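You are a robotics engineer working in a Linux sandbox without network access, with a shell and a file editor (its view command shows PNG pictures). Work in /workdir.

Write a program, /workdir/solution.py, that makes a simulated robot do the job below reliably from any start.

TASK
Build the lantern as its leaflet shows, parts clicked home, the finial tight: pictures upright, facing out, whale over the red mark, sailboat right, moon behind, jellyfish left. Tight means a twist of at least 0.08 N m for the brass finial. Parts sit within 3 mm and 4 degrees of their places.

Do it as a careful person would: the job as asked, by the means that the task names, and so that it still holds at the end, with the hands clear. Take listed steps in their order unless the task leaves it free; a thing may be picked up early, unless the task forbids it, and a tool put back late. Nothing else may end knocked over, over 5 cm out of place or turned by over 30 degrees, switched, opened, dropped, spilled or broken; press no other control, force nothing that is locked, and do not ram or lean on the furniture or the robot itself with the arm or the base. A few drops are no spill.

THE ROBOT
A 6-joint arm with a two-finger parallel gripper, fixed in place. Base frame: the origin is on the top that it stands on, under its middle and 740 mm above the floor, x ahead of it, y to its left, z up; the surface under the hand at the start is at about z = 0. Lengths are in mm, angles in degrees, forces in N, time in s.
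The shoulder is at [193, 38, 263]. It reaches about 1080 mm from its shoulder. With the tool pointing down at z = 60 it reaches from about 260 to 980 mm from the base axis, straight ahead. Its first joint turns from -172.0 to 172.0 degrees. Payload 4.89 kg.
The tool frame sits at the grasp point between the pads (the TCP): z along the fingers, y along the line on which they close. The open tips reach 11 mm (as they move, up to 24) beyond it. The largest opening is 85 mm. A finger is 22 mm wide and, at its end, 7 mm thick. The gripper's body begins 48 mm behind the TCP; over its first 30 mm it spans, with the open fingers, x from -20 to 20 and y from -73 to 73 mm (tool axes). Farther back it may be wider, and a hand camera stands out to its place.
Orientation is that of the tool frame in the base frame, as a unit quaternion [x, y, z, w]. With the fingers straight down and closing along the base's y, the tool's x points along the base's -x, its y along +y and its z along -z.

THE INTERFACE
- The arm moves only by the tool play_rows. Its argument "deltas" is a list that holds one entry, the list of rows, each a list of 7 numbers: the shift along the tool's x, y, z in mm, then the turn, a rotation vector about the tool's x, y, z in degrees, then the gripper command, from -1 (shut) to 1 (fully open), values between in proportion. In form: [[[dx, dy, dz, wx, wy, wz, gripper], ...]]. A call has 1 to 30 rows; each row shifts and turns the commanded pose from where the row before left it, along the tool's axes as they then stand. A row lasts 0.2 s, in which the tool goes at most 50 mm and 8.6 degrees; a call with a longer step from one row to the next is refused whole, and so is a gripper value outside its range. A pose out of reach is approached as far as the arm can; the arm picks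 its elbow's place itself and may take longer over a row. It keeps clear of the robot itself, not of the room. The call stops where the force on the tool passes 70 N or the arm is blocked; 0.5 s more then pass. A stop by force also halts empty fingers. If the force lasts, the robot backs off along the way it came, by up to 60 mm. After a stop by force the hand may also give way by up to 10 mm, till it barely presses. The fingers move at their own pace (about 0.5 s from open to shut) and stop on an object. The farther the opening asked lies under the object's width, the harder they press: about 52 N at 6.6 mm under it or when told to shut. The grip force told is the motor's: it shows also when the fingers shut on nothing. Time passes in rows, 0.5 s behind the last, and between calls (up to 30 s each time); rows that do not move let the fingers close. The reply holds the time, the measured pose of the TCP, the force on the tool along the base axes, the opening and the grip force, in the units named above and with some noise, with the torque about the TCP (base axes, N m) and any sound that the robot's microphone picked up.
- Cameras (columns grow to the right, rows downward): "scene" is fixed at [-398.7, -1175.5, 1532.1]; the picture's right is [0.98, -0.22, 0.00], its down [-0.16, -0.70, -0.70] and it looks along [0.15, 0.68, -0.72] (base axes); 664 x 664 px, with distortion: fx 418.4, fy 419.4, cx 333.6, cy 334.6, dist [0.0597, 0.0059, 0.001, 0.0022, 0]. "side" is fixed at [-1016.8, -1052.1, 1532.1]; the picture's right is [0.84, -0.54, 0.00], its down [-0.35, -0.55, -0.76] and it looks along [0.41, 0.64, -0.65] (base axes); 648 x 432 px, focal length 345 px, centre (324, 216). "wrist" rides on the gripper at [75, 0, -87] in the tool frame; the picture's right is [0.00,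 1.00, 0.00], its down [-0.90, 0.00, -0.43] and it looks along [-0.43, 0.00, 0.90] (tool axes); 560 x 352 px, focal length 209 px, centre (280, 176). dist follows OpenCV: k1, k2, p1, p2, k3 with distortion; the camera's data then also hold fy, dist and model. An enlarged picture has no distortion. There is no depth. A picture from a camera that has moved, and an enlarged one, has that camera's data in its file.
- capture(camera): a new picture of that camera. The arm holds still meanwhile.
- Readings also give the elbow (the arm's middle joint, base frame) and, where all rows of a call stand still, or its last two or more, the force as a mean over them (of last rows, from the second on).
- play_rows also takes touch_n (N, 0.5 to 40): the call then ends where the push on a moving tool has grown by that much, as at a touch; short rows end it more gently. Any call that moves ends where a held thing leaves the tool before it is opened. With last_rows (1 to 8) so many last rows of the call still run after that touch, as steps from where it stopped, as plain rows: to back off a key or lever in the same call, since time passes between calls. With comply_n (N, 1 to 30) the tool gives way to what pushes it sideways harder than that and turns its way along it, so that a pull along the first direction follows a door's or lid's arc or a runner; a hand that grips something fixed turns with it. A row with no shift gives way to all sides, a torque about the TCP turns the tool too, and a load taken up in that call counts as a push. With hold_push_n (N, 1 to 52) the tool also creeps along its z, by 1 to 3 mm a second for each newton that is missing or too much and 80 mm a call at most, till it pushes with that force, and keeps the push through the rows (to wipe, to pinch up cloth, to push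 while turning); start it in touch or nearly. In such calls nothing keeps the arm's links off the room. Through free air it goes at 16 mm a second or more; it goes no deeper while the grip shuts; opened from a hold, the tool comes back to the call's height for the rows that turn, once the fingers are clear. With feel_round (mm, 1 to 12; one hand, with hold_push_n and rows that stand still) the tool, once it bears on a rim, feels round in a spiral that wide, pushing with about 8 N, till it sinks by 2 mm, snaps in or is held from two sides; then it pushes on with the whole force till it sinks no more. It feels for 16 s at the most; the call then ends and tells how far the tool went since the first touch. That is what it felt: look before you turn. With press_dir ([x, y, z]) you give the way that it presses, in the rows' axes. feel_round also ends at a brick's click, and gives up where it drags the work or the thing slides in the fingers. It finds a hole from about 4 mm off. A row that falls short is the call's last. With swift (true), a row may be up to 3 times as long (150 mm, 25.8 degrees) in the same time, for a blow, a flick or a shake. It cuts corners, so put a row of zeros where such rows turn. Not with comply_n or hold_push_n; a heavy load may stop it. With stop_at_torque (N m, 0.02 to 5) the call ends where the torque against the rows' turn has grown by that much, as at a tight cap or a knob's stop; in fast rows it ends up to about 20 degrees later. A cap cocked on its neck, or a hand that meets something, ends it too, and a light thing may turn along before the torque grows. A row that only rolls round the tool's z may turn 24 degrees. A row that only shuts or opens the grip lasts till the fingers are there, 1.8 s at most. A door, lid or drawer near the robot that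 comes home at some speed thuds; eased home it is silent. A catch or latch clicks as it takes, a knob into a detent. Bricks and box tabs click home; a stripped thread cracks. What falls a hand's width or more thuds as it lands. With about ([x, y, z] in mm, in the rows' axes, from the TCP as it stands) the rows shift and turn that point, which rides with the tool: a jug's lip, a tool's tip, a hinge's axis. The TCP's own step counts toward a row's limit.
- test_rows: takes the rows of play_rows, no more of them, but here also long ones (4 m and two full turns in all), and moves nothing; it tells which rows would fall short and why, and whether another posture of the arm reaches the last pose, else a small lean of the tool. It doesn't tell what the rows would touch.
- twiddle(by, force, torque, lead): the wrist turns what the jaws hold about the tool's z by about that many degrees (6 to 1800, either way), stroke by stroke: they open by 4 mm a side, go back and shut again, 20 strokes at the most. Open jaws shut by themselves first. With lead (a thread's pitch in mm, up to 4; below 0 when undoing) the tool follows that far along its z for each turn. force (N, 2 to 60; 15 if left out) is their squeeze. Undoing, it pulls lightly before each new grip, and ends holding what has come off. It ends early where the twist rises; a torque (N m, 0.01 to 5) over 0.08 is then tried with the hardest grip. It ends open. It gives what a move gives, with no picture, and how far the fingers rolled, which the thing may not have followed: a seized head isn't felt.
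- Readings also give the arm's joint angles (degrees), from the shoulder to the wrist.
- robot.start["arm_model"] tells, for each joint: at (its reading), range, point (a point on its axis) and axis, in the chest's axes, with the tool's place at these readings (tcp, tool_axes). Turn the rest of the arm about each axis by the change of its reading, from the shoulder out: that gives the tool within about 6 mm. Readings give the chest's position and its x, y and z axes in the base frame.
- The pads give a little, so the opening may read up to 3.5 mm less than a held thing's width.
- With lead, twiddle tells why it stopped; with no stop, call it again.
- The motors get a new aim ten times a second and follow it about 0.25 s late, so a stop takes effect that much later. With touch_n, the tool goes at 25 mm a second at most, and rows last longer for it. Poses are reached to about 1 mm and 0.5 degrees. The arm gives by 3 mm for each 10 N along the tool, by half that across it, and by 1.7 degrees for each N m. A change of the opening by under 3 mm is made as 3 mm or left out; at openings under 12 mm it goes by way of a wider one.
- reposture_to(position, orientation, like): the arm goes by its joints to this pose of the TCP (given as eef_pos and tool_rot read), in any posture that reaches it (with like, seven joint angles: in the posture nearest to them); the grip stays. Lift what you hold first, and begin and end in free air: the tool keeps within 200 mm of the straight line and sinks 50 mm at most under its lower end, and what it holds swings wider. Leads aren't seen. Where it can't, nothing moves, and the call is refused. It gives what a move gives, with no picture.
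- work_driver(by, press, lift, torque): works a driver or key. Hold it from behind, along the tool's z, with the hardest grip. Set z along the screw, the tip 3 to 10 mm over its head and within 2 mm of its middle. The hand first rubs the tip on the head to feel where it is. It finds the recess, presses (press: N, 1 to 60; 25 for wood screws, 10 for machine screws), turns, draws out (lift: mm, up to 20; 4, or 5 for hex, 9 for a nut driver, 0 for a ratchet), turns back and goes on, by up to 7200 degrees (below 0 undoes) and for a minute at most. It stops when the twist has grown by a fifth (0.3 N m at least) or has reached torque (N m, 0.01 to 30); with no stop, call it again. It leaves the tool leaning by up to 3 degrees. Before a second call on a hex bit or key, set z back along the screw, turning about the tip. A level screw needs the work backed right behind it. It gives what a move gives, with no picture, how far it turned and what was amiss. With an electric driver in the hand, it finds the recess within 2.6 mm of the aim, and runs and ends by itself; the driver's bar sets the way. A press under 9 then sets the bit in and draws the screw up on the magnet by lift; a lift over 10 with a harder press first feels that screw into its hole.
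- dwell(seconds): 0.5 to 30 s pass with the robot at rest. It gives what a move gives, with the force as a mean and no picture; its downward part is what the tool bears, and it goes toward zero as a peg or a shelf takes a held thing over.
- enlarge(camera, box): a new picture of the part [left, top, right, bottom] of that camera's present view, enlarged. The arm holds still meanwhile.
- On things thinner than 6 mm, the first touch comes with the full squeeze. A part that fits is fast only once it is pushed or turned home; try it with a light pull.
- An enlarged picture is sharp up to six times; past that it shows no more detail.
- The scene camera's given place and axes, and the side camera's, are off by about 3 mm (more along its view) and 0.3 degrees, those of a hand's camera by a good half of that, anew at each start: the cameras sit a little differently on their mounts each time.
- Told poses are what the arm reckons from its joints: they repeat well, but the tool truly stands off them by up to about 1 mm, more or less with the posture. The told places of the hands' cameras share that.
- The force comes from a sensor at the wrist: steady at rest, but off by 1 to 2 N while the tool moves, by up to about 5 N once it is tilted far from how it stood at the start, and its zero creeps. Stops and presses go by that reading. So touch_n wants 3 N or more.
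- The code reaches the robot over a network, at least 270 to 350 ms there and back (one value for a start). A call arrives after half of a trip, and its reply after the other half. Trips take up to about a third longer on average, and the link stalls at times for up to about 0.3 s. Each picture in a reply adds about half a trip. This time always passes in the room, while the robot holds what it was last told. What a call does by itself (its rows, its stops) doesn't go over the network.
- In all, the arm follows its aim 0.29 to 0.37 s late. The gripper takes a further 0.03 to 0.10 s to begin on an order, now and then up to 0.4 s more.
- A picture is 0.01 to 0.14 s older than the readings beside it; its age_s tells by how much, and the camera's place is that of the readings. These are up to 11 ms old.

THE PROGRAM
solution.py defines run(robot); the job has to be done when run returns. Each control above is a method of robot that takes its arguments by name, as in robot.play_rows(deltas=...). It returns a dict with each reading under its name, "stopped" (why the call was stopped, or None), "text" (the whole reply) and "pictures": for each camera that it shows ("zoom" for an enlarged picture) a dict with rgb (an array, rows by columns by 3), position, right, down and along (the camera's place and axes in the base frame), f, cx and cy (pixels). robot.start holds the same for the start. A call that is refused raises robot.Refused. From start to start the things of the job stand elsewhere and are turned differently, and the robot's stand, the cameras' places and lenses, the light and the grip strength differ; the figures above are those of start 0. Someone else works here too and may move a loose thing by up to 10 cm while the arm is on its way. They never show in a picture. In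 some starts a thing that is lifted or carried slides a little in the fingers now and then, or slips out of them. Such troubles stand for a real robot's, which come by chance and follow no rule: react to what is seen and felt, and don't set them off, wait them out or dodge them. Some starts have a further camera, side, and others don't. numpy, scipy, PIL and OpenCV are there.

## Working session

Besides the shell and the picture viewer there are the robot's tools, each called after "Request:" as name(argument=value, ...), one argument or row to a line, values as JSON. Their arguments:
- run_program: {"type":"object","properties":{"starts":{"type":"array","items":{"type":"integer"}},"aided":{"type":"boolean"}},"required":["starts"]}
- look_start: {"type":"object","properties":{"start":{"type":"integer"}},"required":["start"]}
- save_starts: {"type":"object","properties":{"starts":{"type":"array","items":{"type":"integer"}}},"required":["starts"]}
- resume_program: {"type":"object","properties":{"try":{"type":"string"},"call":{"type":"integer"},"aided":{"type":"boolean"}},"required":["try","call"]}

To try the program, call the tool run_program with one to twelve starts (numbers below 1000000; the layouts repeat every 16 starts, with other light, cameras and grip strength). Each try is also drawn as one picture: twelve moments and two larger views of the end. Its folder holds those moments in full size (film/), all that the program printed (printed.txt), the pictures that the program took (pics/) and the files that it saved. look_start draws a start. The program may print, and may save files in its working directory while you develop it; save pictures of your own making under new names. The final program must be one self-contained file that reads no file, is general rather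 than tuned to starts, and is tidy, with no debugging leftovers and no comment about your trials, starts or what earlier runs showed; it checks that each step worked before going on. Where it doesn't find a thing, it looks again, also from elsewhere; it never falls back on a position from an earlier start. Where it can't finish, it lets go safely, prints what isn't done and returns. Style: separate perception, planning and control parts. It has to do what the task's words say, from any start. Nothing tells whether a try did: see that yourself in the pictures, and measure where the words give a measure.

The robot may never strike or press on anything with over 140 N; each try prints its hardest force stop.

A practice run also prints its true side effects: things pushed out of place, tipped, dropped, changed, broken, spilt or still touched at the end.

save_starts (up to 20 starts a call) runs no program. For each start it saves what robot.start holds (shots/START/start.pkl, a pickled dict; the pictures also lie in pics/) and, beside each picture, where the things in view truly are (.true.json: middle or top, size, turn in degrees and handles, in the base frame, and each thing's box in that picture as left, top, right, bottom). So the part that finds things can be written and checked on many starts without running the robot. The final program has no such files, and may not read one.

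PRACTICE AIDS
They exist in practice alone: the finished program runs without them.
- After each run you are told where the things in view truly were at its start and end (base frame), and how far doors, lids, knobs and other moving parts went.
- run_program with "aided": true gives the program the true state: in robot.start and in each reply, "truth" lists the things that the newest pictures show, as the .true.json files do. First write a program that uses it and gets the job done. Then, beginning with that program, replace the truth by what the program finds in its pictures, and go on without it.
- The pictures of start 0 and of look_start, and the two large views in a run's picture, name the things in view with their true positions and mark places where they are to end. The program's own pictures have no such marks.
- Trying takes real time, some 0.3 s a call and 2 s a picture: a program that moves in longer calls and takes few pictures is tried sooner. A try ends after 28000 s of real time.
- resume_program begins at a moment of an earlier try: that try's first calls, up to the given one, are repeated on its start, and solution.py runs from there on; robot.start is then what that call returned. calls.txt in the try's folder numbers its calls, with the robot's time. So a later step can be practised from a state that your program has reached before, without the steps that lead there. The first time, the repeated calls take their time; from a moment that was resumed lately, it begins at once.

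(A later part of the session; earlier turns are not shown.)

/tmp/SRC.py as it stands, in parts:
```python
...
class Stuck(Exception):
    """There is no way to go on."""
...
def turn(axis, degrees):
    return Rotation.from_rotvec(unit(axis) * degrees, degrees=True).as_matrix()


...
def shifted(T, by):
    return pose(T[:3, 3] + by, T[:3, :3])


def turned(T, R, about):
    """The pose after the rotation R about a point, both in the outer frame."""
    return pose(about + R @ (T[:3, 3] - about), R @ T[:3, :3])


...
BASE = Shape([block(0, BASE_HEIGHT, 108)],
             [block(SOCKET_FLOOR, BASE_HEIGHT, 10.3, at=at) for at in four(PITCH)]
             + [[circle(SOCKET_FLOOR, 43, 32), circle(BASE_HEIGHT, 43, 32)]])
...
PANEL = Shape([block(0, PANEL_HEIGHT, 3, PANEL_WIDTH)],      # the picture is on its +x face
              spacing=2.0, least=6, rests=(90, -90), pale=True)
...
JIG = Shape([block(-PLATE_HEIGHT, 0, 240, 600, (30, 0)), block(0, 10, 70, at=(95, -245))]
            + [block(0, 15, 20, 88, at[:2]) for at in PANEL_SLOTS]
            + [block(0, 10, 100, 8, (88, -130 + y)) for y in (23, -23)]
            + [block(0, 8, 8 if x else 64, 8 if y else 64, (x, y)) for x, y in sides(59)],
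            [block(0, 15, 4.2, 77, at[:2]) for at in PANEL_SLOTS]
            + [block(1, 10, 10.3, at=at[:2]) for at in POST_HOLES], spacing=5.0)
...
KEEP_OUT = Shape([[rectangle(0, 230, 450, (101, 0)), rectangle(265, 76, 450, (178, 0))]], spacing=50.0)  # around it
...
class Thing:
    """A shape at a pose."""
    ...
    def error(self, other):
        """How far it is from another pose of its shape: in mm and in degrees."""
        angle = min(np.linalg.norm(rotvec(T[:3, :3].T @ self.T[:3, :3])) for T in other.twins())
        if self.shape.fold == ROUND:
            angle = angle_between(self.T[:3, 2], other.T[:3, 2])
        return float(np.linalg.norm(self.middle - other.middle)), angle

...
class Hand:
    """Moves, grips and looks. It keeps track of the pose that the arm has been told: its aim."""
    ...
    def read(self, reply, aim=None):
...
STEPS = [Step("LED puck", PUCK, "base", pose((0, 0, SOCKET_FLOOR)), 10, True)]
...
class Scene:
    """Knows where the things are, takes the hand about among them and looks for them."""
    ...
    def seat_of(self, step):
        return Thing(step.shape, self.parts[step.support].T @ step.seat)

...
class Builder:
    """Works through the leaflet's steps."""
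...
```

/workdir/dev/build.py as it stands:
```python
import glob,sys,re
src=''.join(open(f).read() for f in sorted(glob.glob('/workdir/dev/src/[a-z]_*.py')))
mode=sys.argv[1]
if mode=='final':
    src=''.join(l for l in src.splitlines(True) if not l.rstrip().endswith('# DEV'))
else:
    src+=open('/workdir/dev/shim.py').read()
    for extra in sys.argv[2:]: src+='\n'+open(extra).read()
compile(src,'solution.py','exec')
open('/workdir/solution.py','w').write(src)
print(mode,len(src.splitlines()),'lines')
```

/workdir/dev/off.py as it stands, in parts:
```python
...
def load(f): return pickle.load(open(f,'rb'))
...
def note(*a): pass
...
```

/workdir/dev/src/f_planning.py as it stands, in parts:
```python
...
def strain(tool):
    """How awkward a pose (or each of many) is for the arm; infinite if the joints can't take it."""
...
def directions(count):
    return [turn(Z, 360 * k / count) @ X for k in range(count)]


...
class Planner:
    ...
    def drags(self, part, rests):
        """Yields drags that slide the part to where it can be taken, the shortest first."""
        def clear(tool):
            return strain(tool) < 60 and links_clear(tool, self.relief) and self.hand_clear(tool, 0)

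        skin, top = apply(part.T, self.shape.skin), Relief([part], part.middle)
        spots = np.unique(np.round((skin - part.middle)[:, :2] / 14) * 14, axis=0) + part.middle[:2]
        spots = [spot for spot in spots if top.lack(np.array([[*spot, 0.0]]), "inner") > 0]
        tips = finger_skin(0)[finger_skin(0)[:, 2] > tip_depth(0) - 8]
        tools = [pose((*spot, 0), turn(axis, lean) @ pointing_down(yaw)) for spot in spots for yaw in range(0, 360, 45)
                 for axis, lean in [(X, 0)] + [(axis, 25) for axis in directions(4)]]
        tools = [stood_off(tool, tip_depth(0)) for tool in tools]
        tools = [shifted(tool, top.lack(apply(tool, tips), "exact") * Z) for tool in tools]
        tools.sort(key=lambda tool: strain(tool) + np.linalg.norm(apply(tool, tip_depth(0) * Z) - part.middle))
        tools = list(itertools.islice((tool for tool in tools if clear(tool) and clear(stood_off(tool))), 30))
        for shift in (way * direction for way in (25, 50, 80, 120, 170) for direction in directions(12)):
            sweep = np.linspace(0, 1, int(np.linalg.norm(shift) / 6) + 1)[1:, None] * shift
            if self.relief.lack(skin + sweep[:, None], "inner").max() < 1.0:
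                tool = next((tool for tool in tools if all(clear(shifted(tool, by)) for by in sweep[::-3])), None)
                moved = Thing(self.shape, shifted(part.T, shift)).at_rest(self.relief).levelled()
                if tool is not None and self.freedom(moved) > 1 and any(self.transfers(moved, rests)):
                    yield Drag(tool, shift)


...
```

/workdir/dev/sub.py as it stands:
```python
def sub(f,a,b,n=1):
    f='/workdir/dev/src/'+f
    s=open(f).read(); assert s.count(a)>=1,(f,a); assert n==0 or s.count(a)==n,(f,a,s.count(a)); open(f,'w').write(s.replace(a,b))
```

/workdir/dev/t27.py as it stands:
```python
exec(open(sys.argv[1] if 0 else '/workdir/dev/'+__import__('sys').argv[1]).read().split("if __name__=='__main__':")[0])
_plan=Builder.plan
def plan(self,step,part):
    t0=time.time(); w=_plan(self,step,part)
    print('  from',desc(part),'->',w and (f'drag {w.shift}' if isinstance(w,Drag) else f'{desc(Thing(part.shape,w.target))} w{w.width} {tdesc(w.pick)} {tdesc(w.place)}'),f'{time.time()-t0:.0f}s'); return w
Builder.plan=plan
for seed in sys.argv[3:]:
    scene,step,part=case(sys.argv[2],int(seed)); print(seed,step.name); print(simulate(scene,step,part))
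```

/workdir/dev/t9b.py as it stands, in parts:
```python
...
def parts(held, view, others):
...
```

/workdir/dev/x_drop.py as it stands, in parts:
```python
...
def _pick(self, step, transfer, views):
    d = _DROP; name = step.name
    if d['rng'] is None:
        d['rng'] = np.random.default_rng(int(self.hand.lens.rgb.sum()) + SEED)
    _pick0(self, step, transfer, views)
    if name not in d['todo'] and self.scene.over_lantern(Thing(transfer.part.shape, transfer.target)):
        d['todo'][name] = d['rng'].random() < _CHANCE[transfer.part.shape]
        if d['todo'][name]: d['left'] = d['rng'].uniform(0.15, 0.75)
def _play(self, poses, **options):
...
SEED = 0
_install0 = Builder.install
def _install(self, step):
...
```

```bash
cd /workdir/dev; sleep 200; cat /tmp/a.txt; timeout 350 python3 t27.py t18.py finial 5 12 0 1 2 3 4 6 7 8
```

```text
5 finial [ 165. -504.   23.] axis [0.47 0.53 0.71] y [-0.7   0.71 -0.08] X
12 finial [ 135. -502.   10.] axis [ 0.26  0.71 -0.66] y [-0.9   0.43  0.1 ] X
23 finial [ 155. -463.   19.] axis [-0.36 -0.66 -0.66] y [ 0.82 -0.56  0.12] X
27 finial [ 134. -461.   10.] axis [-0.25  0.71 -0.66] y [-0.91 -0.4  -0.09] X
28 finial [ 202. -559.   19.] axis [ 0.75  0.05 -0.66] y [0.01 1.   0.09] X
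36 finial [ 165. -471.   23.] axis [ 0.62 -0.21  0.75] y [ 0.7  -0.28 -0.66] X
{'lHF': 10, 'F': 8, 'HF': 8, 'X': 6, 'dlHF': 3, 'dllHF': 2, 'llHF': 2, 'ddlHF': 1} failed 6 5 12 23 27 28 36 worst time 43
5 finial
  from [ 164.89 -503.79   22.85] yaw 42.48 tilt 45.07 -> None 1s
X
12 finial
  from [ 135.05 -501.7     9.54] yaw 77.44 tilt 131.13 -> None 1s
X
0 finial
  from [ 231.51 -619.51   19.91] yaw 12.21 tilt 90.04 -> [ 245.   -660.     20.53] yaw 0.00 tilt 86.00 w22 <229.5 -619.7 37.0 lean0 roll-92 cam+0.0> <241.8 -660.0 37.5 lean4 roll-87 cam-0.1> 2s
  from [ 245.   -660.     20.53] yaw 0.00 tilt 86.00 -> [ 245. -660.   21.] yaw 0.00 tilt 0.00 w22 <257.5 -660.0 37.1 lean41 roll-67 cam+0.7> <229.4 -660.0 34.6 lean45 roll-107 cam-0.7> 1s
  from [ 245. -660.   21.] yaw 0.00 tilt 0.00 -> [ 235. -490.  181.] yaw 0.00 tilt 0.00 w22 <245.0 -660.0 36.1 lean0 roll-56 cam+0.0> <235.0 -490.0 196.1 lean0 roll-55 cam+0.0> 1s
lHF
1 finial
  from [ 169.98 -583.04   19.91] yaw 104.75 tilt 90.03 -> [ 175.   -720.     20.53] yaw 120.00 tilt 86.00 w22 <173.9 -592.6 36.3 lean27 roll-18 cam+0.5> <180.7 -729.9 36.1 lean31 roll-23 cam+0.5> 9s
  from [ 175.   -720.     20.53] yaw 120.00 tilt 86.00 -> [ 175. -620.   21.] yaw 120.00 tilt 0.00 w22 <168.8 -709.2 37.1 lean41 roll-33 cam-0.7> <182.8 -633.5 34.6 lean45 roll-18 cam+0.7> 1s
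  from [ 175. -620.   21.] yaw 120.00 tilt 0.00 -> [ 235. -490.  181.] yaw 0.00 tilt 0.00 w22 <175.0 -620.0 36.1 lean0 roll-47 cam+0.0> <235.0 -490.0 196.1 lean0 roll-40 cam+0.0> 1s
lHF
2 finial
  from [ 186.86 -688.56   21.  ] yaw 33.09 tilt 0.00 -> [ 235. -490.  181.] yaw 0.00 tilt 0.00 w22 <186.9 -688.6 36.1 lean0 roll-46 cam+0.0> <235.0 -490.0 196.1 lean0 roll-40 cam+0.0> 1s
F
3 finial
  from [ 128.06 -683.35   12.  ] yaw -150.42 tilt 0.00 -> [ 235. -490.  181.] yaw 0.00 tilt 0.00 w22 <128.1 -683.3 33.9 lean0 roll-51 cam+0.0> <235.0 -490.0 202.9 lean0 roll-40 cam+0.0> 1s
F
4 finial
  from [ 126.97 -677.91   12.  ] yaw -12.65 tilt 0.00 -> [ 235. -490.  181.] yaw 0.00 tilt 0.00 w22 <127.0 -677.9 33.9 lean0 roll-51 cam+0.0> <235.0 -490.0 202.9 lean0 roll-40 cam+0.0> 1s
F
6 finial
  from [  55.25 -524.55   10.91] yaw 141.98 tilt 90.05 -> [ 175.   -680.     20.53] yaw 120.00 tilt 86.00 w22 <58.5 -527.9 27.8 lean9 roll-56 cam+0.2> <177.9 -685.1 37.1 lean13 roll-29 cam+0.2> 3s
  from [ 175.   -680.     20.53] yaw 120.00 tilt 86.00 -> [ 205. -630.   21.] yaw 120.00 tilt 0.00 w22 <168.8 -669.2 37.1 lean41 roll-34 cam-0.7> <212.8 -643.5 34.6 lean45 roll-16 cam+0.7> 1s
  from [ 205. -630.   21.] yaw 120.00 tilt 0.00 -> [ 235. -490.  181.] yaw 0.00 tilt 0.00 w22 <205.0 -630.0 36.1 lean0 roll-44 cam+0.0> <235.0 -490.0 196.1 lean0 roll-40 cam+0.0> 1s
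lHF
7 finial
  from [ 220.76 -421.37   21.01] yaw 50.88 tilt 179.84 -> drag [21.65063509 12.5         0.        ] 1s
  from [ 242.41 -408.87   18.66] yaw 46.14 tilt 132.00 -> [ 275.   -320.     18.66] yaw 0.00 tilt 132.00 w22 <245.2 -398.4 36.2 lean30 roll27 cam-0.5> <264.2 -320.0 36.2 lean30 roll-101 cam-0.5> 8s
  from [ 275.   -320.     18.66] yaw 0.00 tilt 132.00 -> [ 275.   -240.     20.53] yaw 30.00 tilt 86.00 w22 <280.8 -320.0 36.3 lean24 roll-60 cam+0.4> <267.5 -244.3 36.9 lean22 roll-123 cam-0.4> 13s
  from [ 275.   -240.     20.53] yaw 30.00 tilt 86.00 -> [ 275. -240.   21.] yaw 30.00 tilt 0.00 w22 <285.8 -233.8 37.1 lean41 roll-68 cam+0.7> <261.5 -247.8 34.6 lean45 roll-144 cam-0.7> 2s
  from [ 275. -240.   21.] yaw 30.00 tilt 0.00 -> [ 235. -490.  181.] yaw 0.00 tilt 0.00 w22 <275.0 -240.0 36.1 lean0 roll-43 cam+0.0> <235.0 -490.0 196.1 lean0 roll-55 cam+0.0> 2s
dllHF
8 finial
  from [ 171.74 -635.78   21.  ] yaw -46.84 tilt 0.00 -> [ 235. -490.  181.] yaw 0.00 tilt 0.00 w22 <171.7 -635.8 36.1 lean0 roll-47 cam+0.0> <235.0 -490.0 196.1 lean0 roll-40 cam+0.0> 1s
F
```

```bash
cd /workdir/dev; python3 - <<'E'
exec(open('sub.py').read())
f='f_planning.py'
sub(f,"for axis, lean in [(X, 0)] + [(axis, 25) for axis in directions(4)]]","for axis, lean in [(X, 0)] + list(itertools.product(directions(8), (25, 48)))]")
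sub(f,"return strain(tool) < 60 and links_clear","return strain(tool) < 80 and links_clear")
E
timeout 280 python3 t18.py finial only 5 12 23 27 28 36 & timeout 280 python3 t18.py panel only 11 14 24 35; wait
cat > x_move.py <<'E'
# development only: the loose parts are believed to be elsewhere, as if someone had moved them
_survey0 = Scene.survey
def _survey(self):
    _survey0(self)
    rng = np.random.default_rng(int(self.hand.lens.rgb.sum()) + 5)
    for name in ('roof', 'finial', 'LED puck'):
        if name in self.parts and rng.random() < 0.6:
            a, r = rng.uniform(0, 6.28), rng.uniform(15, 100)
            part = self.parts[name]
            self.parts[name] = Thing(part.shape, shifted(turned(part.T, turn(Z, rng.uniform(-30, 30)), part.middle), (r * np.cos(a), r * np.sin(a), 0)))
            note('INJECTED MOVE', name, part, self.parts[name])
Scene.survey = _survey
E
sed -i 's/uniform(0.15, 0.75)/uniform(0.1, 0.85)/; s/_CHANCE = .*/_CHANCE = {PUCK: 0.4, POST: 0.2, PANEL: 0.35, FRAME: 0.7, ROOF: 0.7, FINIAL: 0.9}/' x_drop.py
python3 - <<'E'
s=open('/workdir/dev/x_drop.py').read()
open('/workdir/dev/x_drop.py','w').write(s[:s.index('_install0 = ')])
E
python3 build.py dev x_drop.py x_move.py
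```

```text
11 whale panel [ 262. -384.   18.] axis [-0.23 -0.97 -0.  ] y [-0.95  0.22 -0.21] X
14 whale panel [ 231. -476.   49.] axis [-0.63 -0.73 -0.26] y [ 0.78 -0.61 -0.14] X
24 sailboat panel [ 244. -479.   52.] axis [-0.47  0.87  0.12] y [ 0.72  0.46 -0.52] X
35 whale panel [ 222. -479.   40.] axis [0.7  0.72 0.  ] y [-0.68  0.66 -0.3 ] X
{'X': 4} failed 4 11 14 24 35 worst time 2
36 finial [ 165. -471.   23.] axis [ 0.62 -0.21  0.75] y [ 0.7  -0.28 -0.66] X
{'dlHF': 2, 'dllHF': 1, 'dlllHF': 1, 'ddlHF': 1, 'X': 1} failed 1 36 worst time 33
dev 2170 lines
```

```bash
cd /workdir/dev; cat > mkresume.py <<'E'
# python3 mkresume.py kfile [lost part name]  -> x_resume.py
import pickle,sys
d=pickle.load(open(sys.argv[1],'rb'))
state=dict(mount=d['mount'].tolist(),known=[(n,T.tolist()) for n,T in d['known']],thing=d['thing'] and (d['thing'][0],d['thing'][1].tolist()),lost=sys.argv[2] if len(sys.argv)>2 else None)
open('/workdir/dev/x_resume.py','w').write('_STATE = '+repr(state)+'''
_hand0 = Hand.__init__
def _hand(self, robot):
    pics = {c: robot.capture(camera=c) for c in ('scene', 'wrist')}
    class R:
        start = dict(pics['wrist'], pictures={c: pics[c]['pictures'][c] for c in pics})
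    _hand0(self, R); self.robot = robot; self.mount = np.array(_STATE['mount'])
def _resume(self):
    things = [Thing(globals()[n], np.array(T)) for n, T in _STATE['known']]
    def take(name, thing): self.parts[name] = thing; things.remove(thing)
    for name, shape in (('leaflet', KEEP_OUT), ('jig', JIG), ('base', BASE)): take(name, [t for t in things if t.shape is shape][0])
    for step in STEPS:
        if step.name == _STATE['lost']: break
        take(step.name, min((t for t in things if t.shape is step.shape), key=lambda t: t.error(self.seat_of(step))[0])); self.built.append(step.name)
    for step in STEPS[len(self.built) + 1:]:
        same = [t for t in things if t.shape is step.shape]
        if same: take(f'panel {len(things)}' if step.shape is PANEL else step.name, same[0])
    self.lost_at[_STATE['lost']] = Thing(globals()[_STATE['thing'][0]], np.array(_STATE['thing'][1])).middle
_inst0 = Builder.install
def _inst(self, step):
    if step.name == _STATE['lost']: _inst0(self, step); raise Stuck('end of the test')
Hand.__init__, Scene.survey, Builder.install = _hand, _resume, _inst
''')
E
python3 mkresume.py ../runs/018_start10/k051_examine_sailboat_panel.pkl "sailboat panel"; python3 build.py dev x_resume.py; tail -3 ../runs/018_start10/calls.txt
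```

```text
dev 2152 lines
398 799.4 s enlarge
399 807.9 s play_rows
400 809.1 s play_rows
```

Request:
resume_program(
  try="018_start10",
  call=400,
  aided=true,
)

```text
start 10: the program crashed; ended at 810 s after 2 calls; force stops 0; side effects: none; picture: runs/020_start10/film.png
truly, at the start (base frame, mm): whale panel middle [200.0, -255.0, 53.0], turned -90.0 degrees; sailboat panel middle [310.0, -365.0, 53.0], turned -90.0 degrees; moon panel middle [200.0, -365.0, 53.0], turned -90.0 degrees; jellyfish panel middle [310.0, -255.0, 53.0], turned -90.0 degrees; lantern top frame middle [323.0, -620.0, 24.0], turned -90.0 degrees; led puck middle [223.0, -591.0, 21.0], turned -170.0 degrees; grooved post middle [307.0, -712.0, 63.0], turned -90.0 degrees; grooved post middle [307.0, -758.0, 63.0], turned -90.0 degrees; grooved post middle [353.0, -712.0, 63.0], turned -90.0 degrees; grooved post middle [353.0, -758.0, 63.0], turned -90.0 degrees; lantern roof middle [187.0, -692.0, 40.0], turned 0.0 degrees; brass finial middle [167.0, -605.0, 21.0], turned -90.0 degrees; lantern base middle [235.0, -490.0, 18.0], turned -90.0 degrees; slotted jig plate middle [265.0, -490.0, 12.0], turned -90.0 degrees
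truly, at the end (base frame, mm): whale panel middle [193.0, -489.0, 71.0], turned -90.0 degrees; sailboat panel middle [248.0, -489.0, 50.0], turned -40.0 degrees; moon panel middle [200.0, -365.0, 53.0], turned -90.0 degrees; jellyfish panel middle [310.0, -255.0, 53.0], turned -90.0 degrees; lantern top frame middle [323.0, -620.0, 24.0], turned -90.0 degrees; led puck middle [235.0, -489.0, 28.0], turned -170.0 degrees; grooved post middle [194.0, -448.0, 70.0], turned -90.0 degrees; grooved post middle [194.0, -530.0, 70.0], turned -90.0 degrees; grooved post middle [276.0, -448.0, 70.0], turned -90.0 degrees; grooved post middle [276.0, -530.0, 70.0], turned -90.0 degrees; lantern roof middle [187.0, -692.0, 40.0], turned 0.0 degrees; brass finial middle [167.0, -605.0, 21.0], turned -90.0 degrees; lantern base middle [235.0, -489.0, 18.0], turned -90.0 degrees; slotted jig plate middle [265.0, -490.0, 12.0], turned -90.0 degrees; lantern leaflet middle [521.0, -460.0, 133.0], turned -88.0 degrees
Traceback (most recent call last):
  File "solution.py", line 2078, in run
    builder = Builder(robot)
  File "solution.py", line 1705, in __init__
    self.hand = Hand(robot)
                ~~~~^^^^^^^
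  File "solution.py", line 2137, in _hand
    _hand0(self, R); self.robot = robot; self.mount = np.array(_STATE['mount'])
    ~~~~~~^^^^^^^^^
  File "solution.py", line 1314, in __init__
    self.read(robot.start)
    ~~~~~~~~~^^^^^^^^^^^^^
  File "solution.py", line 1321, in read
    self.pose = pose(reply["eef_pos"], Rotation.from_quat(reply["tool_rot"]).as_matrix())
                     ~~~~~^^^^^^^^^^^
KeyError: 'eef_pos'
```

```bash
cd /workdir/dev; sed -i "s/start = dict(pics\['wrist'\], pictures/start = dict(robot.dwell(seconds=0.5), pictures/" mkresume.py; python3 mkresume.py ../runs/018_start10/k051_examine_sailboat_panel.pkl "sailboat panel"; python3 build.py dev x_resume.py
```

```text
dev 2152 lines
```

Request:
resume_program(
  try="018_start10",
  call=400,
  aided=true,
)

```text
start 10: the program ran to its end; ended at 899 s after 43 calls; force stops 0; side effects: none; picture: runs/021_start10/film.png
truly, at the start (base frame, mm): whale panel middle [200.0, -255.0, 53.0], turned -90.0 degrees; sailboat panel middle [310.0, -365.0, 53.0], turned -90.0 degrees; moon panel middle [200.0, -365.0, 53.0], turned -90.0 degrees; jellyfish panel middle [310.0, -255.0, 53.0], turned -90.0 degrees; lantern top frame middle [323.0, -620.0, 24.0], turned -90.0 degrees; led puck middle [223.0, -591.0, 21.0], turned -170.0 degrees; grooved post middle [307.0, -712.0, 63.0], turned -90.0 degrees; grooved post middle [307.0, -758.0, 63.0], turned -90.0 degrees; grooved post middle [353.0, -712.0, 63.0], turned -90.0 degrees; grooved post middle [353.0, -758.0, 63.0], turned -90.0 degrees; lantern roof middle [187.0, -692.0, 40.0], turned 0.0 degrees; brass finial middle [167.0, -605.0, 21.0], turned -90.0 degrees; lantern base middle [235.0, -490.0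, 18.0], turned -90.0 degrees; slotted jig plate middle [265.0, -490.0, 12.0], turned -90.0 degrees
truly, at the end (base frame, mm): whale panel middle [194.0, -489.0, 71.0], turned -90.0 degrees; sailboat panel middle [236.0, -531.0, 71.0], turned 0.0 degrees; moon panel middle [200.0, -365.0, 53.0], turned -90.0 degrees; jellyfish panel middle [310.0, -255.0, 53.0], turned -90.0 degrees; lantern top frame middle [323.0, -620.0, 24.0], turned -90.0 degrees; led puck middle [235.0, -489.0, 28.0], turned -170.0 degrees; grooved post middle [194.0, -449.0, 70.0], turned -90.0 degrees; grooved post middle [194.0, -531.0, 70.0], turned -90.0 degrees; grooved post middle [276.0, -448.0, 70.0], turned -90.0 degrees; grooved post middle [276.0, -530.0, 70.0], turned -90.0 degrees; lantern roof middle [187.0, -692.0, 40.0], turned 0.0 degrees; brass finial middle [167.0, -605.0, 21.0], turned -90.0 degrees; lantern base middle [235.0, -489.0, 18.0], turned -90.0 degrees; slotted jig plate middle [265.0, -490.0, 12.0], turned -90.0 degrees; lantern leaflet middle [521.0, -460.0, 133.0], turned -88.0 degrees
Stopped: end of the test.
Not done: moon panel, jellyfish panel, top frame, roof, finial
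```

```bash
cd /workdir/dev; python3 build.py dev x_drop.py x_move.py; cat > ev.sh <<'E'
#!/bin/bash
# ev.sh run-prefix : the eventful lines of the logs
for d in /workdir/runs/$1*; do echo "== $(basename $d): $(tail -2 $d/printed.txt | tr '\n' ' ' | cut -c1-150)"; grep -v '^      \.' $d/log.txt | awk '/^carry/{c[$2" "($3~/^\[/?"":$3)]++} /INJECTED DROP/{inj++} /^DROPPED/{dr++} /^TROUBLE/&&!/Dropped/{print "   "substr($0,1,140)} /^drag|^make room/{print "   "substr($0,1,100)} /^search/{s++} /^examine/{v=($3~/^[0-9]\.[0-9]/)?$3:$4; if(v<0.55) print "   "substr($0,1,130)} END{o=""; for(k in c) if(c[k]>1) o=o" "k":"c[k]; print "   drops",dr+0,"injected",inj+0,"searches",s+0,"| carries"o}'; done
E
chmod +x ev.sh
```

```text
dev 2170 lines
```

Request:
run_program(
  starts=[106,108,109,110,111,112],
  aided=true,
)

```text
start 106: the program ran to its end; ended at 1744 s after 777 calls; force stops 0; side effects: none; picture: runs/022_start106/film.png
truly, at the start (base frame, mm): whale panel middle [200.0, -255.0, 53.0], turned -90.0 degrees; sailboat panel middle [310.0, -365.0, 53.0], turned -90.0 degrees; moon panel middle [200.0, -365.0, 53.0], turned -90.0 degrees; jellyfish panel middle [310.0, -255.0, 53.0], turned -90.0 degrees; lantern top frame middle [323.0, -620.0, 24.0], turned -90.0 degrees; led puck middle [223.0, -591.0, 21.0], turned -170.0 degrees; grooved post middle [307.0, -712.0, 63.0], turned -90.0 degrees; grooved post middle [307.0, -758.0, 63.0], turned -90.0 degrees; grooved post middle [353.0, -712.0, 63.0], turned -90.0 degrees; grooved post middle [353.0, -758.0, 63.0], turned -90.0 degrees; lantern roof middle [187.0, -692.0, 40.0], turned 0.0 degrees; brass finial middle [167.0, -605.0, 21.0], turned -90.0 degrees; lantern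 base middle [235.0, -490.0, 18.0], turned -90.0 degrees; slotted jig plate middle [265.0, -490.0, 12.0], turned -90.0 degrees
truly, at the end (base frame, mm): whale panel middle [194.0, -489.0, 71.0], turned -90.0 degrees; sailboat panel middle [234.0, -530.0, 71.0], turned 0.0 degrees; moon panel middle [275.0, -490.0, 71.0], turned 91.0 degrees; jellyfish panel middle [235.0, -448.0, 71.0], turned -180.0 degrees; lantern top frame middle [234.0, -489.0, 121.0], turned -89.0 degrees; led puck middle [234.0, -489.0, 28.0], turned -174.0 degrees; grooved post middle [193.0, -448.0, 70.0], turned -90.0 degrees; grooved post middle [193.0, -530.0, 70.0], turned -90.0 degrees; grooved post middle [275.0, -448.0, 70.0], turned -90.0 degrees; grooved post middle [275.0, -530.0, 70.0], turned -90.0 degrees; lantern roof middle [234.0, -489.0, 149.0], turned 1.0 degrees; brass finial middle [234.0, -489.0, 181.0], turned -78.0 degrees; lantern base middle [234.0, -489.0, 18.0], turned -90.0 degrees; slotted jig plate middle [265.0, -490.0, 12.0], turned -90.0 degrees; lantern leaflet middle [521.0, -460.0, 133.0], turned -88.0 degrees
The LED puck left the fingers; looking for it.
The post 1 left the fingers; looking for it.
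The post 2 left the fingers; looking for it.
The moon panel left the fingers; looking for it.
The moon panel left the fingers; looking for it.
The top frame left the fingers; looking for it.
The roof left the fingers; looking for it.
The finial left the fingers; looking for it.
The lantern is built.

start 108: the program ran to its end; ended at 1700 s after 837 calls; force stops 0; side effects: none; picture: runs/022_start108/film.png
truly, at the start (base frame, mm): whale panel middle [200.0, -255.0, 53.0], turned -90.0 degrees; sailboat panel middle [310.0, -365.0, 53.0], turned -90.0 degrees; moon panel middle [200.0, -365.0, 53.0], turned -90.0 degrees; jellyfish panel middle [310.0, -255.0, 53.0], turned -90.0 degrees; lantern top frame middle [323.0, -620.0, 24.0], turned -90.0 degrees; led puck middle [225.0, -605.0, 21.0], turned -90.0 degrees; grooved post middle [307.0, -712.0, 63.0], turned -90.0 degrees; grooved post middle [307.0, -758.0, 63.0], turned -90.0 degrees; grooved post middle [353.0, -712.0, 63.0], turned -90.0 degrees; grooved post middle [353.0, -758.0, 63.0], turned -90.0 degrees; lantern roof middle [164.0, -783.0, 40.0], turned -38.0 degrees; brass finial middle [120.0, -659.0, 11.0], turned 75.0 degrees
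truly, at the end (base frame, mm): whale panel middle [194.0, -489.0, 71.0], turned -92.0 degrees; sailboat panel middle [234.0, -531.0, 71.0], turned -1.0 degrees; jellyfish panel middle [236.0, -449.0, 71.0], turned 179.0 degrees; lantern top frame middle [235.0, -490.0, 121.0], turned -1.0 degrees; led puck middle [235.0, -490.0, 28.0], turned -91.0 degrees; grooved post middle [195.0, -448.0, 70.0], turned -92.0 degrees; grooved post middle [193.0, -530.0, 70.0], turned -91.0 degrees; grooved post middle [277.0, -450.0, 70.0], turned -91.0 degrees; grooved post middle [275.0, -532.0, 70.0], turned -91.0 degrees; lantern roof middle [235.0, -490.0, 149.0], turned -1.0 degrees; brass finial middle [235.0, -490.0, 181.0], turned 28.0 degrees; lantern base middle [235.0, -490.0, 18.0], turned -91.0 degrees; slotted jig plate middle [265.0, -490.0, 12.0], turned -90.0 degrees; lantern leaflet middle [548.0, -434.0, 133.0], turned -92.0 degrees
The top frame left the fingers; looking for it.
The roof left the fingers; looking for it.
The finial left the fingers; looking for it.
The lantern is built.

start 109: the program ran to its end; ended at 1631 s after 796 calls; force stops 0; side effects: none; picture: runs/022_start109/film.png
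truly, at the start (base frame, mm): whale panel middle [200.0, -255.0, 53.0], turned -90.0 degrees; sailboat panel middle [310.0, -365.0, 53.0], turned -90.0 degrees; moon panel middle [200.0, -365.0, 53.0], turned -90.0 degrees; jellyfish panel middle [310.0, -255.0, 53.0], turned -90.0 degrees; lantern top frame middle [323.0, -620.0, 24.0], turned -90.0 degrees; led puck middle [225.0, -605.0, 21.0], turned -90.0 degrees; grooved post middle [307.0, -712.0, 63.0], turned -90.0 degrees; grooved post middle [307.0, -758.0, 63.0], turned -90.0 degrees; grooved post middle [353.0, -712.0, 63.0], turned -90.0 degrees; grooved post middle [353.0, -758.0, 63.0], turned -90.0 degrees; lantern roof middle [210.0, -722.0, 40.0], turned -90.0 degrees; brass finial middle [165.0, -637.0, 21.0], turned 98.0 degrees; lantern leaflet middle [555.0, -514.0, 133.0], turned -88.0 degrees; slotted jig plate middle [265.0, -490.0, 12.0], turned -90.0 degrees; lantern base middle [235.0, -490.0, 18.0], turned -90.0 degrees
truly, at the end (base frame, mm): whale panel middle [194.0, -489.0, 71.0], turned -91.0 degrees; sailboat panel middle [424.0, -607.0, 2.0], turned 2.0 degrees; moon panel middle [200.0, -365.0, 53.0], turned -90.0 degrees; jellyfish panel middle [310.0, -255.0, 53.0], turned -90.0 degrees; lantern top frame middle [325.0, -619.0, 24.0], turned -89.0 degrees; led puck middle [235.0, -489.0, 28.0], turned -91.0 degrees; grooved post middle [194.0, -448.0, 70.0], turned -91.0 degrees; grooved post middle [193.0, -530.0, 70.0], turned -90.0 degrees; grooved post middle [276.0, -449.0, 70.0], turned -90.0 degrees; grooved post middle [275.0, -531.0, 70.0], turned -91.0 degrees; lantern roof middle [221.0, -720.0, 40.0], turned -79.0 degrees; brass finial middle [164.0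, -636.0, 21.0], turned 114.0 degrees; lantern base middle [235.0, -489.0, 18.0], turned -91.0 degrees
The post 2 left the fingers; looking for it.
The sailboat panel left the fingers; looking for it.
Stopped: the sailboat panel is nowhere to be seen.
Not done: sailboat panel, moon panel, jellyfish panel, top frame, roof, finial

start 110: the program ran to its end; ended at 1607 s after 735 calls; force stops 0; side effects: none; picture: runs/022_start110/film.png
truly, at the start (base frame, mm): whale panel middle [200.0, -255.0, 53.0], turned -90.0 degrees; sailboat panel middle [310.0, -365.0, 53.0], turned -90.0 degrees; moon panel middle [200.0, -365.0, 53.0], turned -90.0 degrees; jellyfish panel middle [310.0, -255.0, 53.0], turned -90.0 degrees; lantern top frame middle [323.0, -620.0, 24.0], turned -90.0 degrees; led puck middle [225.0, -605.0, 21.0], turned -90.0 degrees; grooved post middle [307.0, -712.0, 63.0], turned -90.0 degrees; grooved post middle [307.0, -758.0, 63.0], turned -90.0 degrees; grooved post middle [353.0, -712.0, 63.0], turned -90.0 degrees; grooved post middle [353.0, -758.0, 63.0], turned -90.0 degrees; lantern roof middle [138.0, -780.0, 39.0], turned 31.0 degrees; brass finial middle [167.0, -605.0, 21.0], turned -90.0 degrees; lantern base middle [235.0, -490.0, 18.0], turned -90.0 degrees; slotted jig plate middle [265.0, -490.0, 12.0], turned -90.0 degrees
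truly, at the end (base frame, mm): whale panel middle [194.0, -489.0, 71.0], turned -90.0 degrees; sailboat panel middle [235.0, -530.0, 71.0], turned 0.0 degrees; moon panel middle [276.0, -490.0, 71.0], turned 90.0 degrees; jellyfish panel middle [235.0, -448.0, 71.0], turned 180.0 degrees; lantern top frame middle [234.0, -489.0, 121.0], turned -90.0 degrees; led puck middle [235.0, -489.0, 28.0], turned -90.0 degrees; grooved post middle [194.0, -448.0, 70.0], turned -90.0 degrees; grooved post middle [193.0, -530.0, 70.0], turned -90.0 degrees; grooved post middle [276.0, -449.0, 70.0], turned -90.0 degrees; grooved post middle [275.0, -531.0, 70.0], turned -90.0 degrees; lantern roof middle [234.0, -489.0, 149.0], turned 0.0 degrees; brass finial middle [234.0, -489.0, 181.0], turned -74.0 degrees; lantern base middle [235.0, -489.0, 18.0], turned -90.0 degrees; slotted jig plate middle [265.0, -490.0, 12.0], turned -90.0 degrees; lantern leaflet middle [517.0, -483.0, 133.0], turned -91.0 degrees
The whale panel left the fingers; looking for it.
The sailboat panel left the fingers; looking for it.
The moon panel left the fingers; looking for it.
The top frame left the fingers; looking for it.
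The roof left the fingers; looking for it.
The roof left the fingers; looking for it.
The finial left the fingers; looking for it.
The lantern is built.

start 111: the program ran to its end; ended at 848 s after 453 calls; force stops 0; side effects: none; picture: runs/022_start111/film.png
truly, at the start (base frame, mm): whale panel middle [200.0, -255.0, 53.0], turned -90.0 degrees; sailboat panel middle [310.0, -365.0, 53.0], turned -90.0 degrees; moon panel middle [200.0, -365.0, 53.0], turned -90.0 degrees; jellyfish panel middle [310.0, -255.0, 53.0], turned -90.0 degrees; lantern top frame middle [323.0, -620.0, 24.0], turned -90.0 degrees; led puck middle [225.0, -618.0, 21.0], turned 139.0 degrees; grooved post middle [307.0, -712.0, 63.0], turned -90.0 degrees; grooved post middle [307.0, -758.0, 63.0], turned -90.0 degrees; grooved post middle [353.0, -712.0, 63.0], turned -90.0 degrees; grooved post middle [353.0, -758.0, 63.0], turned -90.0 degrees; lantern roof middle [130.0, -736.0, 38.0], turned -103.0 degrees; brass finial middle [122.0, -573.0, 11.0], turned 78.0 degrees; lantern leaflet middle [521.0, -436.0, 133.0], turned -96.0 degrees
truly, at the end (base frame, mm): whale panel middle [224.0, -372.0, 45.0], turned 90.0 degrees; sailboat panel middle [310.0, -365.0, 53.0], turned -90.0 degrees; moon panel middle [197.0, -365.0, 53.0], turned -90.0 degrees; jellyfish panel middle [310.0, -255.0, 53.0], turned -90.0 degrees; lantern top frame middle [323.0, -620.0, 24.0], turned -90.0 degrees; led puck middle [234.0, -489.0, 28.0], turned 140.0 degrees; grooved post middle [193.0, -448.0, 70.0], turned 0.0 degrees; grooved post middle [193.0, -530.0, 70.0], turned -90.0 degrees; grooved post middle [275.0, -448.0, 70.0], turned -179.0 degrees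; grooved post middle [275.0, -530.0, 70.0], turned -90.0 degrees; lantern roof middle [130.0, -736.0, 38.0], turned -103.0 degrees; brass finial middle [122.0, -573.0, 11.0], turned 78.0 degrees; lantern base middle [234.0, -489.0, 18.0], turned -90.0 degrees
The post 1 left the fingers; looking for it.
The post 3 left the fingers; looking for it.
The whale panel left the fingers; looking for it.
Stopped: the whale panel is nowhere to be seen.
Not done: whale panel, sailboat panel, moon panel, jellyfish panel, top frame, roof, finial

start 112: the program ran to its end; ended at 1335 s after 702 calls; force stops 0; side effects: none; picture: runs/022_start112/film.png
truly, at the start (base frame, mm): whale panel middle [200.0, -255.0, 53.0], turned -90.0 degrees; sailboat panel middle [310.0, -365.0, 53.0], turned -90.0 degrees; moon panel middle [200.0, -365.0, 53.0], turned -90.0 degrees; jellyfish panel middle [310.0, -255.0, 53.0], turned -90.0 degrees; lantern top frame middle [323.0, -620.0, 24.0], turned -90.0 degrees; led puck middle [178.0, -594.0, 21.0], turned -34.0 degrees; grooved post middle [307.0, -712.0, 63.0], turned -90.0 degrees; grooved post middle [307.0, -758.0, 63.0], turned -90.0 degrees; grooved post middle [353.0, -712.0, 63.0], turned -90.0 degrees; grooved post middle [353.0, -758.0, 63.0], turned -90.0 degrees; lantern roof middle [147.0, -742.0, 40.0], turned -119.0 degrees
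truly, at the end (base frame, mm): whale panel middle [196.0, -398.0, 70.0], turned -90.0 degrees; sailboat panel middle [310.0, -365.0, 53.0], turned -90.0 degrees; moon panel middle [200.0, -365.0, 53.0], turned -90.0 degrees; jellyfish panel middle [310.0, -255.0, 53.0], turned -90.0 degrees; lantern top frame middle [328.0, -625.0, 24.0], turned -89.0 degrees; led puck middle [235.0, -489.0, 28.0], turned -39.0 degrees; grooved post middle [194.0, -448.0, 70.0], turned -91.0 degrees; grooved post middle [194.0, -530.0, 70.0], turned -91.0 degrees; grooved post middle [276.0, -448.0, 70.0], turned -90.0 degrees; grooved post middle [276.0, -530.0, 70.0], turned -90.0 degrees; lantern roof middle [147.0, -742.0, 40.0], turned -119.0 degrees; brass finial middle [82.0, -512.0, 12.0], turned 79.0 degrees; lantern leaflet middle [524.0, -514.0, 133.0], turned -87.0 degrees; lantern base middle [235.0, -489.0, 18.0], turned -90.0 degrees; slotted jig plate middle [265.0, -490.0, 12.0], turned -90.0 degrees
The LED puck left the fingers; looking for it.
The post 4 left the fingers; looking for it.
The whale panel left the fingers; looking for it.
Stopped: the whale panel could not be put in its place.
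Not done: whale panel, sailboat panel, moon panel, jellyfish panel, top frame, roof, finial
```

```bash
cd /workdir/dev; ./ev.sh 022 | uniq -c | cut -c5-160 | head -90
```

```text
  1 == 022_start106: The finial left the fingers; looking for it. The lantern is built. 
  1    examine LED puck 0.22 [187.1 -249.1 44.9 y172.8 t90.0] guess [169.8 -248.3 44.6 y156.9 t100.7]
  1    examine LED puck 0.26 [295.2 -330.2 42.1 y169.3 t70.4] guess [295.2 -330.6 40.9 y168.0 t66.2]
  1    examine LED puck 0.43 [291.9 -362.4 42.5 y-172.4 t107.0] guess [292.1 -363.2 39.8 y-173.9 t113.4]
  1    TROUBLE LED puck the LED puck is no longer where it was
  1    examine LED puck 0.39 [291.7 -360.8 43.4 y-172.3 t107.1] guess [291.9 -362.4 42.5 y-172.4 t107.0]
  1    examine LED puck 0.29 [292.3 -564.3 50.8 y96.3 t116.8] guess [276.7 -557.0 43.8 y120.4 t143.8]
  1    examine LED puck 0.18 [188.0 -468.0 47.8 y-16.5 t90.0] guess [168.7 -457.7 37.9 y-12.6 t90.0]
  1    TROUBLE moon panel the fingers did not get hold of the moon panel
  1    drops 8 injected 7 searches 12 | carries post 1:3 roof :2 post 2:2 moon panel:5 top frame:2 LED puck:3 finial :3
  1 == 022_start108: The finial left the fingers; looking for it. The lantern is built. 
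  1    examine LED puck 0.05 [333.1 -618.5 29.8 y-114.4 t90.0] guess [316.8 -622.0 20.4 y-8.5 t2.5]
  1    examine LED puck 0.54 [235.1 -488.7 28.4 y-0.1 t0.0] guess [234.8 -488.7 27.9 y0.1 t0.2]
  1    drag top frame <314.5 -517.6 107.1 lean0 roll-122> (12.50 -21.65 0.00)
  1    examine top frame 0.03 [324.2 -555.0 126.2 y-41.3 t0.0] guess [298.1 -554.0 31.6 y-167.1 t0.0]
  1    TROUBLE top frame the part would not go in
  1    drops 3 injected 2 searches 6 | carries roof :2 top frame:4 finial :4
  1 == 022_start109: Stopped: the sailboat panel is nowhere to be seen. Not done: sailboat panel, moon panel, jellyfish panel, top frame, roof, finial 
  1    examine LED puck 0.15 [279.0 -640.8 48.9 y-5.0 t90.0] guess [281.6 -650.4 20.4 y92.3 t2.6]
  1    examine sailboat panel 0.44 [224.1 -702.1 16.3 y-2.2 t90.0] guess [222.2 -701.5 24.3 y-10.4 t86.1]
  1    TROUBLE sailboat panel the fingers did not get hold of the sailboat panel
  1    examine sailboat panel 0.45 [224.7 -701.9 17.1 y-1.0 t90.0] guess [224.1 -702.1 16.3 y2.3 t90.0]
  1    TROUBLE sailboat panel the fingers did not get hold of the sailboat panel
  1    examine sailboat panel 0.37 [223.5 -701.7 16.1 y-1.9 t93.9] guess [224.7 -701.9 17.1 y1.6 t90.0]
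  1    examine sailboat panel 0.48 [197.9 -701.9 16.6 y-1.6 t90.0] guess [197.5 -702.1 16.1 y-1.1 t90.5]
  1    TROUBLE sailboat panel the fingers did not get hold of the sailboat panel
  1    examine sailboat panel 0.48 [199.4 -701.4 16.3 y179.1 t90.0] guess [197.9 -701.9 16.6 y178.4 t90.0]
  1    TROUBLE sailboat panel the fingers did not get hold of the sailboat panel
  1    examine sailboat panel 0.48 [198.1 -700.5 16.4 y179.5 t89.9] guess [199.4 -701.4 16.3 y179.1 t90.0]
  1    TROUBLE sailboat panel the fingers did not get hold of the sailboat panel
  1    examine sailboat panel 0.52 [199.0 -700.1 16.4 y-179.2 t90.0] guess [198.1 -700.5 16.4 y179.5 t89.9]
  1    TROUBLE sailboat panel the fingers did not get hold of the sailboat panel
  1    examine sailboat panel 0.48 [199.2 -700.0 16.7 y-178.9 t90.0] guess [199.0 -700.1 16.4 y-179.2 t90.0]
  1    TROUBLE sailboat panel the fingers did not get hold of the sailboat panel
  1    examine sailboat panel 0.48 [199.6 -697.1 23.7 y171.7 t89.8] guess [199.2 -700.0 16.7 y-178.9 t90.0]
  1    TROUBLE sailboat panel the sailboat panel is no longer where it was
  1    examine sailboat panel 0.50 [199.8 -697.4 20.9 y175.6 t89.9] guess [199.6 -697.1 23.7 y-162.7 t90.2]
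  1    TROUBLE sailboat panel the sailboat panel is no longer where it was
  1    examine sailboat panel 0.49 [199.6 -697.4 20.6 y-167.0 t90.1] guess [199.8 -697.4 20.9 y-166.4 t90.1]
  1    TROUBLE sailboat panel the sailboat panel is no longer where it was
  1    examine sailboat panel 0.48 [199.5 -697.5 20.7 y-167.1 t90.1] guess [199.6 -697.4 20.6 y-167.0 t90.1]
  1    TROUBLE sailboat panel the fingers did not get hold of the sailboat panel
  1    examine sailboat panel 0.46 [199.9 -697.9 20.7 y-166.5 t90.3] guess [199.5 -697.5 20.7 y-167.1 t90.1]
  1    TROUBLE sailboat panel the fingers did not get hold of the sailboat panel
  1    examine sailboat panel 0.49 [200.5 -697.4 21.3 y175.9 t89.8] guess [199.9 -697.9 20.7 y-166.5 t90.3]
  1    TROUBLE sailboat panel the fingers did not get hold of the sailboat panel
  1    examine sailboat panel 0.48 [200.6 -697.6 17.1 y-177.7 t89.8] guess [200.5 -697.4 21.3 y-165.1 t90.2]
  1    examine sailboat panel 0.09 [234.2 -530.6 70.8 y-90.5 t0.0] guess [234.1 -532.3 71.0 y-90.5 t0.2]
  1    examine sailboat panel 0.34 [230.6 -693.0 17.8 y9.6 t89.7] guess [230.1 -693.1 20.0 y4.6 t87.1]
  1    examine sailboat panel 0.27 [201.8 -739.4 40.8 y-79.8 t90.0] guess [200.0 -748.9 48.4 y-86.2 t92.4]
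  1    examine sailboat panel 0.37 [231.1 -692.8 17.0 y11.1 t89.9] guess [230.8 -693.4 18.7 y3.1 t87.8]
  1    examine sailboat panel 0.52 [199.6 -705.1 17.9 y-80.1 t90.1] guess [199.3 -704.8 23.6 y-73.6 t103.2]
  1    TROUBLE sailboat panel the fingers did not get hold of the sailboat panel
  1    examine sailboat panel 0.54 [199.7 -706.5 17.5 y-79.9 t90.1] guess [199.6 -705.1 17.9 y-80.0 t89.9]
  1    TROUBLE sailboat panel the fingers did not get hold of the sailboat panel
  1    examine sailboat panel 0.46 [199.4 -708.1 22.9 y-79.2 t83.5] guess [199.7 -706.5 17.5 y-79.9 t90.1]
  1    TROUBLE sailboat panel the sailboat panel is no longer where it was
  1    examine sailboat panel 0.51 [199.9 -708.1 19.3 y-79.4 t87.9] guess [199.4 -708.1 22.9 y-79.2 t83.5]
  2    TROUBLE sailboat panel the fingers did not get hold of the sailboat panel
  1    examine sailboat panel 0.30 [198.8 -710.1 24.4 y-79.2 t90.0] guess [199.8 -709.8 16.9 y-79.3 t91.2]
  1    examine sailboat panel 0.32 [318.2 -722.5 20.3 y101.0 t90.0] guess [315.3 -716.0 28.9 y86.9 t94.1]
  1    examine sailboat panel 0.42 [205.1 -702.1 17.9 y6.9 t89.6] guess [204.5 -704.5 10.5 y10.9 t90.0]
  1    TROUBLE sailboat panel the fingers did not get hold of the sailboat panel
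  1    examine sailboat panel 0.26 [205.6 -703.1 10.5 y-169.1 t90.0] guess [205.1 -702.1 17.9 y-165.9 t90.4]
  1    examine sailboat panel 0.38 [315.2 -634.2 29.5 y-178.9 t90.0] guess [315.5 -639.6 29.6 y-178.7 t90.0]
  1    examine sailboat panel 0.34 [318.4 -722.4 20.4 y101.0 t90.0] guess [313.4 -715.4 35.5 y74.7 t90.1]
  1    examine sailboat panel 0.26 [316.1 -716.5 29.5 y100.9 t90.0] guess [315.0 -715.9 31.7 y123.0 t89.9]
  1    examine sailboat panel 0.35 [205.1 -702.7 16.8 y14.2 t89.9] guess [205.9 -704.3 10.5 y10.9 t90.0]
  1    examine sailboat panel 0.28 [205.7 -703.8 10.5 y11.0 t90.0] guess [205.4 -702.8 10.5 y10.9 t90.0]
  1    examine sailboat panel 0.42 [204.7 -701.9 18.0 y7.3 t90.4] guess [205.3 -704.0 16.3 y12.5 t91.1]
  1    drops 2 injected 2 searches 11 | carries post 2:3 sailboat panel:21
  1 == 022_start110: The finial left the fingers; looking for it. The lantern is built. 
  1    drag sailboat panel <261.9 -395.4 45.1 lean0 roll-36> (0.00 25.00 0.00)
  1    TROUBLE sailboat panel the fingers did not get hold of the sailboat panel
  1    examine sailboat panel 0.14 [104.7 -479.9 1.6 y-88.0 t90.0] guess [95.0 -479.9 2.2 y-89.8 t90.1]
  1    drag sailboat panel <101.4 -423.5 27.1 lean0 roll-58> (-12.50 21.65 0.00)
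  1    examine finial 0.22 [164.7 -617.5 21.0 y0.6 t0.0] guess [182.0 -647.5 21.1 y62.3 t0.0]
  1    TROUBLE finial the finial is no longer where it was
  1    examine finial 0.26 [135.5 -595.9 9.7 y-112.6 t132.0] guess [167.7 -603.5 21.5 y-9.3 t0.0]
  1    drops 7 injected 6 searches 10 | carries roof :3 moon panel:2 top frame:2 whale panel:2 sailboat panel:5 finial :3
  1 == 022_start111: Stopped: the whale panel is nowhere to be seen. Not done: whale panel, sailboat panel, moon panel, jellyfish panel, top frame, roof, fi
  1    examine LED puck 0.38 [254.1 -615.0 31.6 y126.9 t75.9] guess [253.3 -612.7 20.3 y-102.1 t2.0]
  1    TROUBLE LED puck the fingers did not get hold of the LED puck
  1    examine whale panel 0.35 [305.3 -606.5 29.6 y89.8 t90.0] guess [300.9 -605.6 29.5 y89.9 t90.0]
  1    examine whale panel 0.27 [223.2 -297.4 44.1 y-177.4 t37.1] guess [222.9 -297.5 45.5 y-178.2 t36.8]
  1    examine whale panel 0.38 [311.7 -603.1 29.1 y0.2 t90.0] guess [308.4 -597.2 29.3 y0.4 t90.0]
  1    examine whale panel 0.17 [41.5 -713.1 1.4 y-102.4 t90.0] guess [41.5 -720.3 10.7 y-96.4 t87.3]
  1    examine whale panel 0.18 [41.5 -713.0 1.4 y-102.4 t90.0] guess [44.8 -705.0 10.4 y-107.3 t92.4]
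  1    examine whale panel 0.20 [67.0 -237.2 39.5 y-114.0 t141.6] guess [67.0 -238.5 37.3 y-83.3 t46.7]
  1    drops 3 injected 3 searches 7 | carries post 1:2 post 3:3 LED puck:2
```

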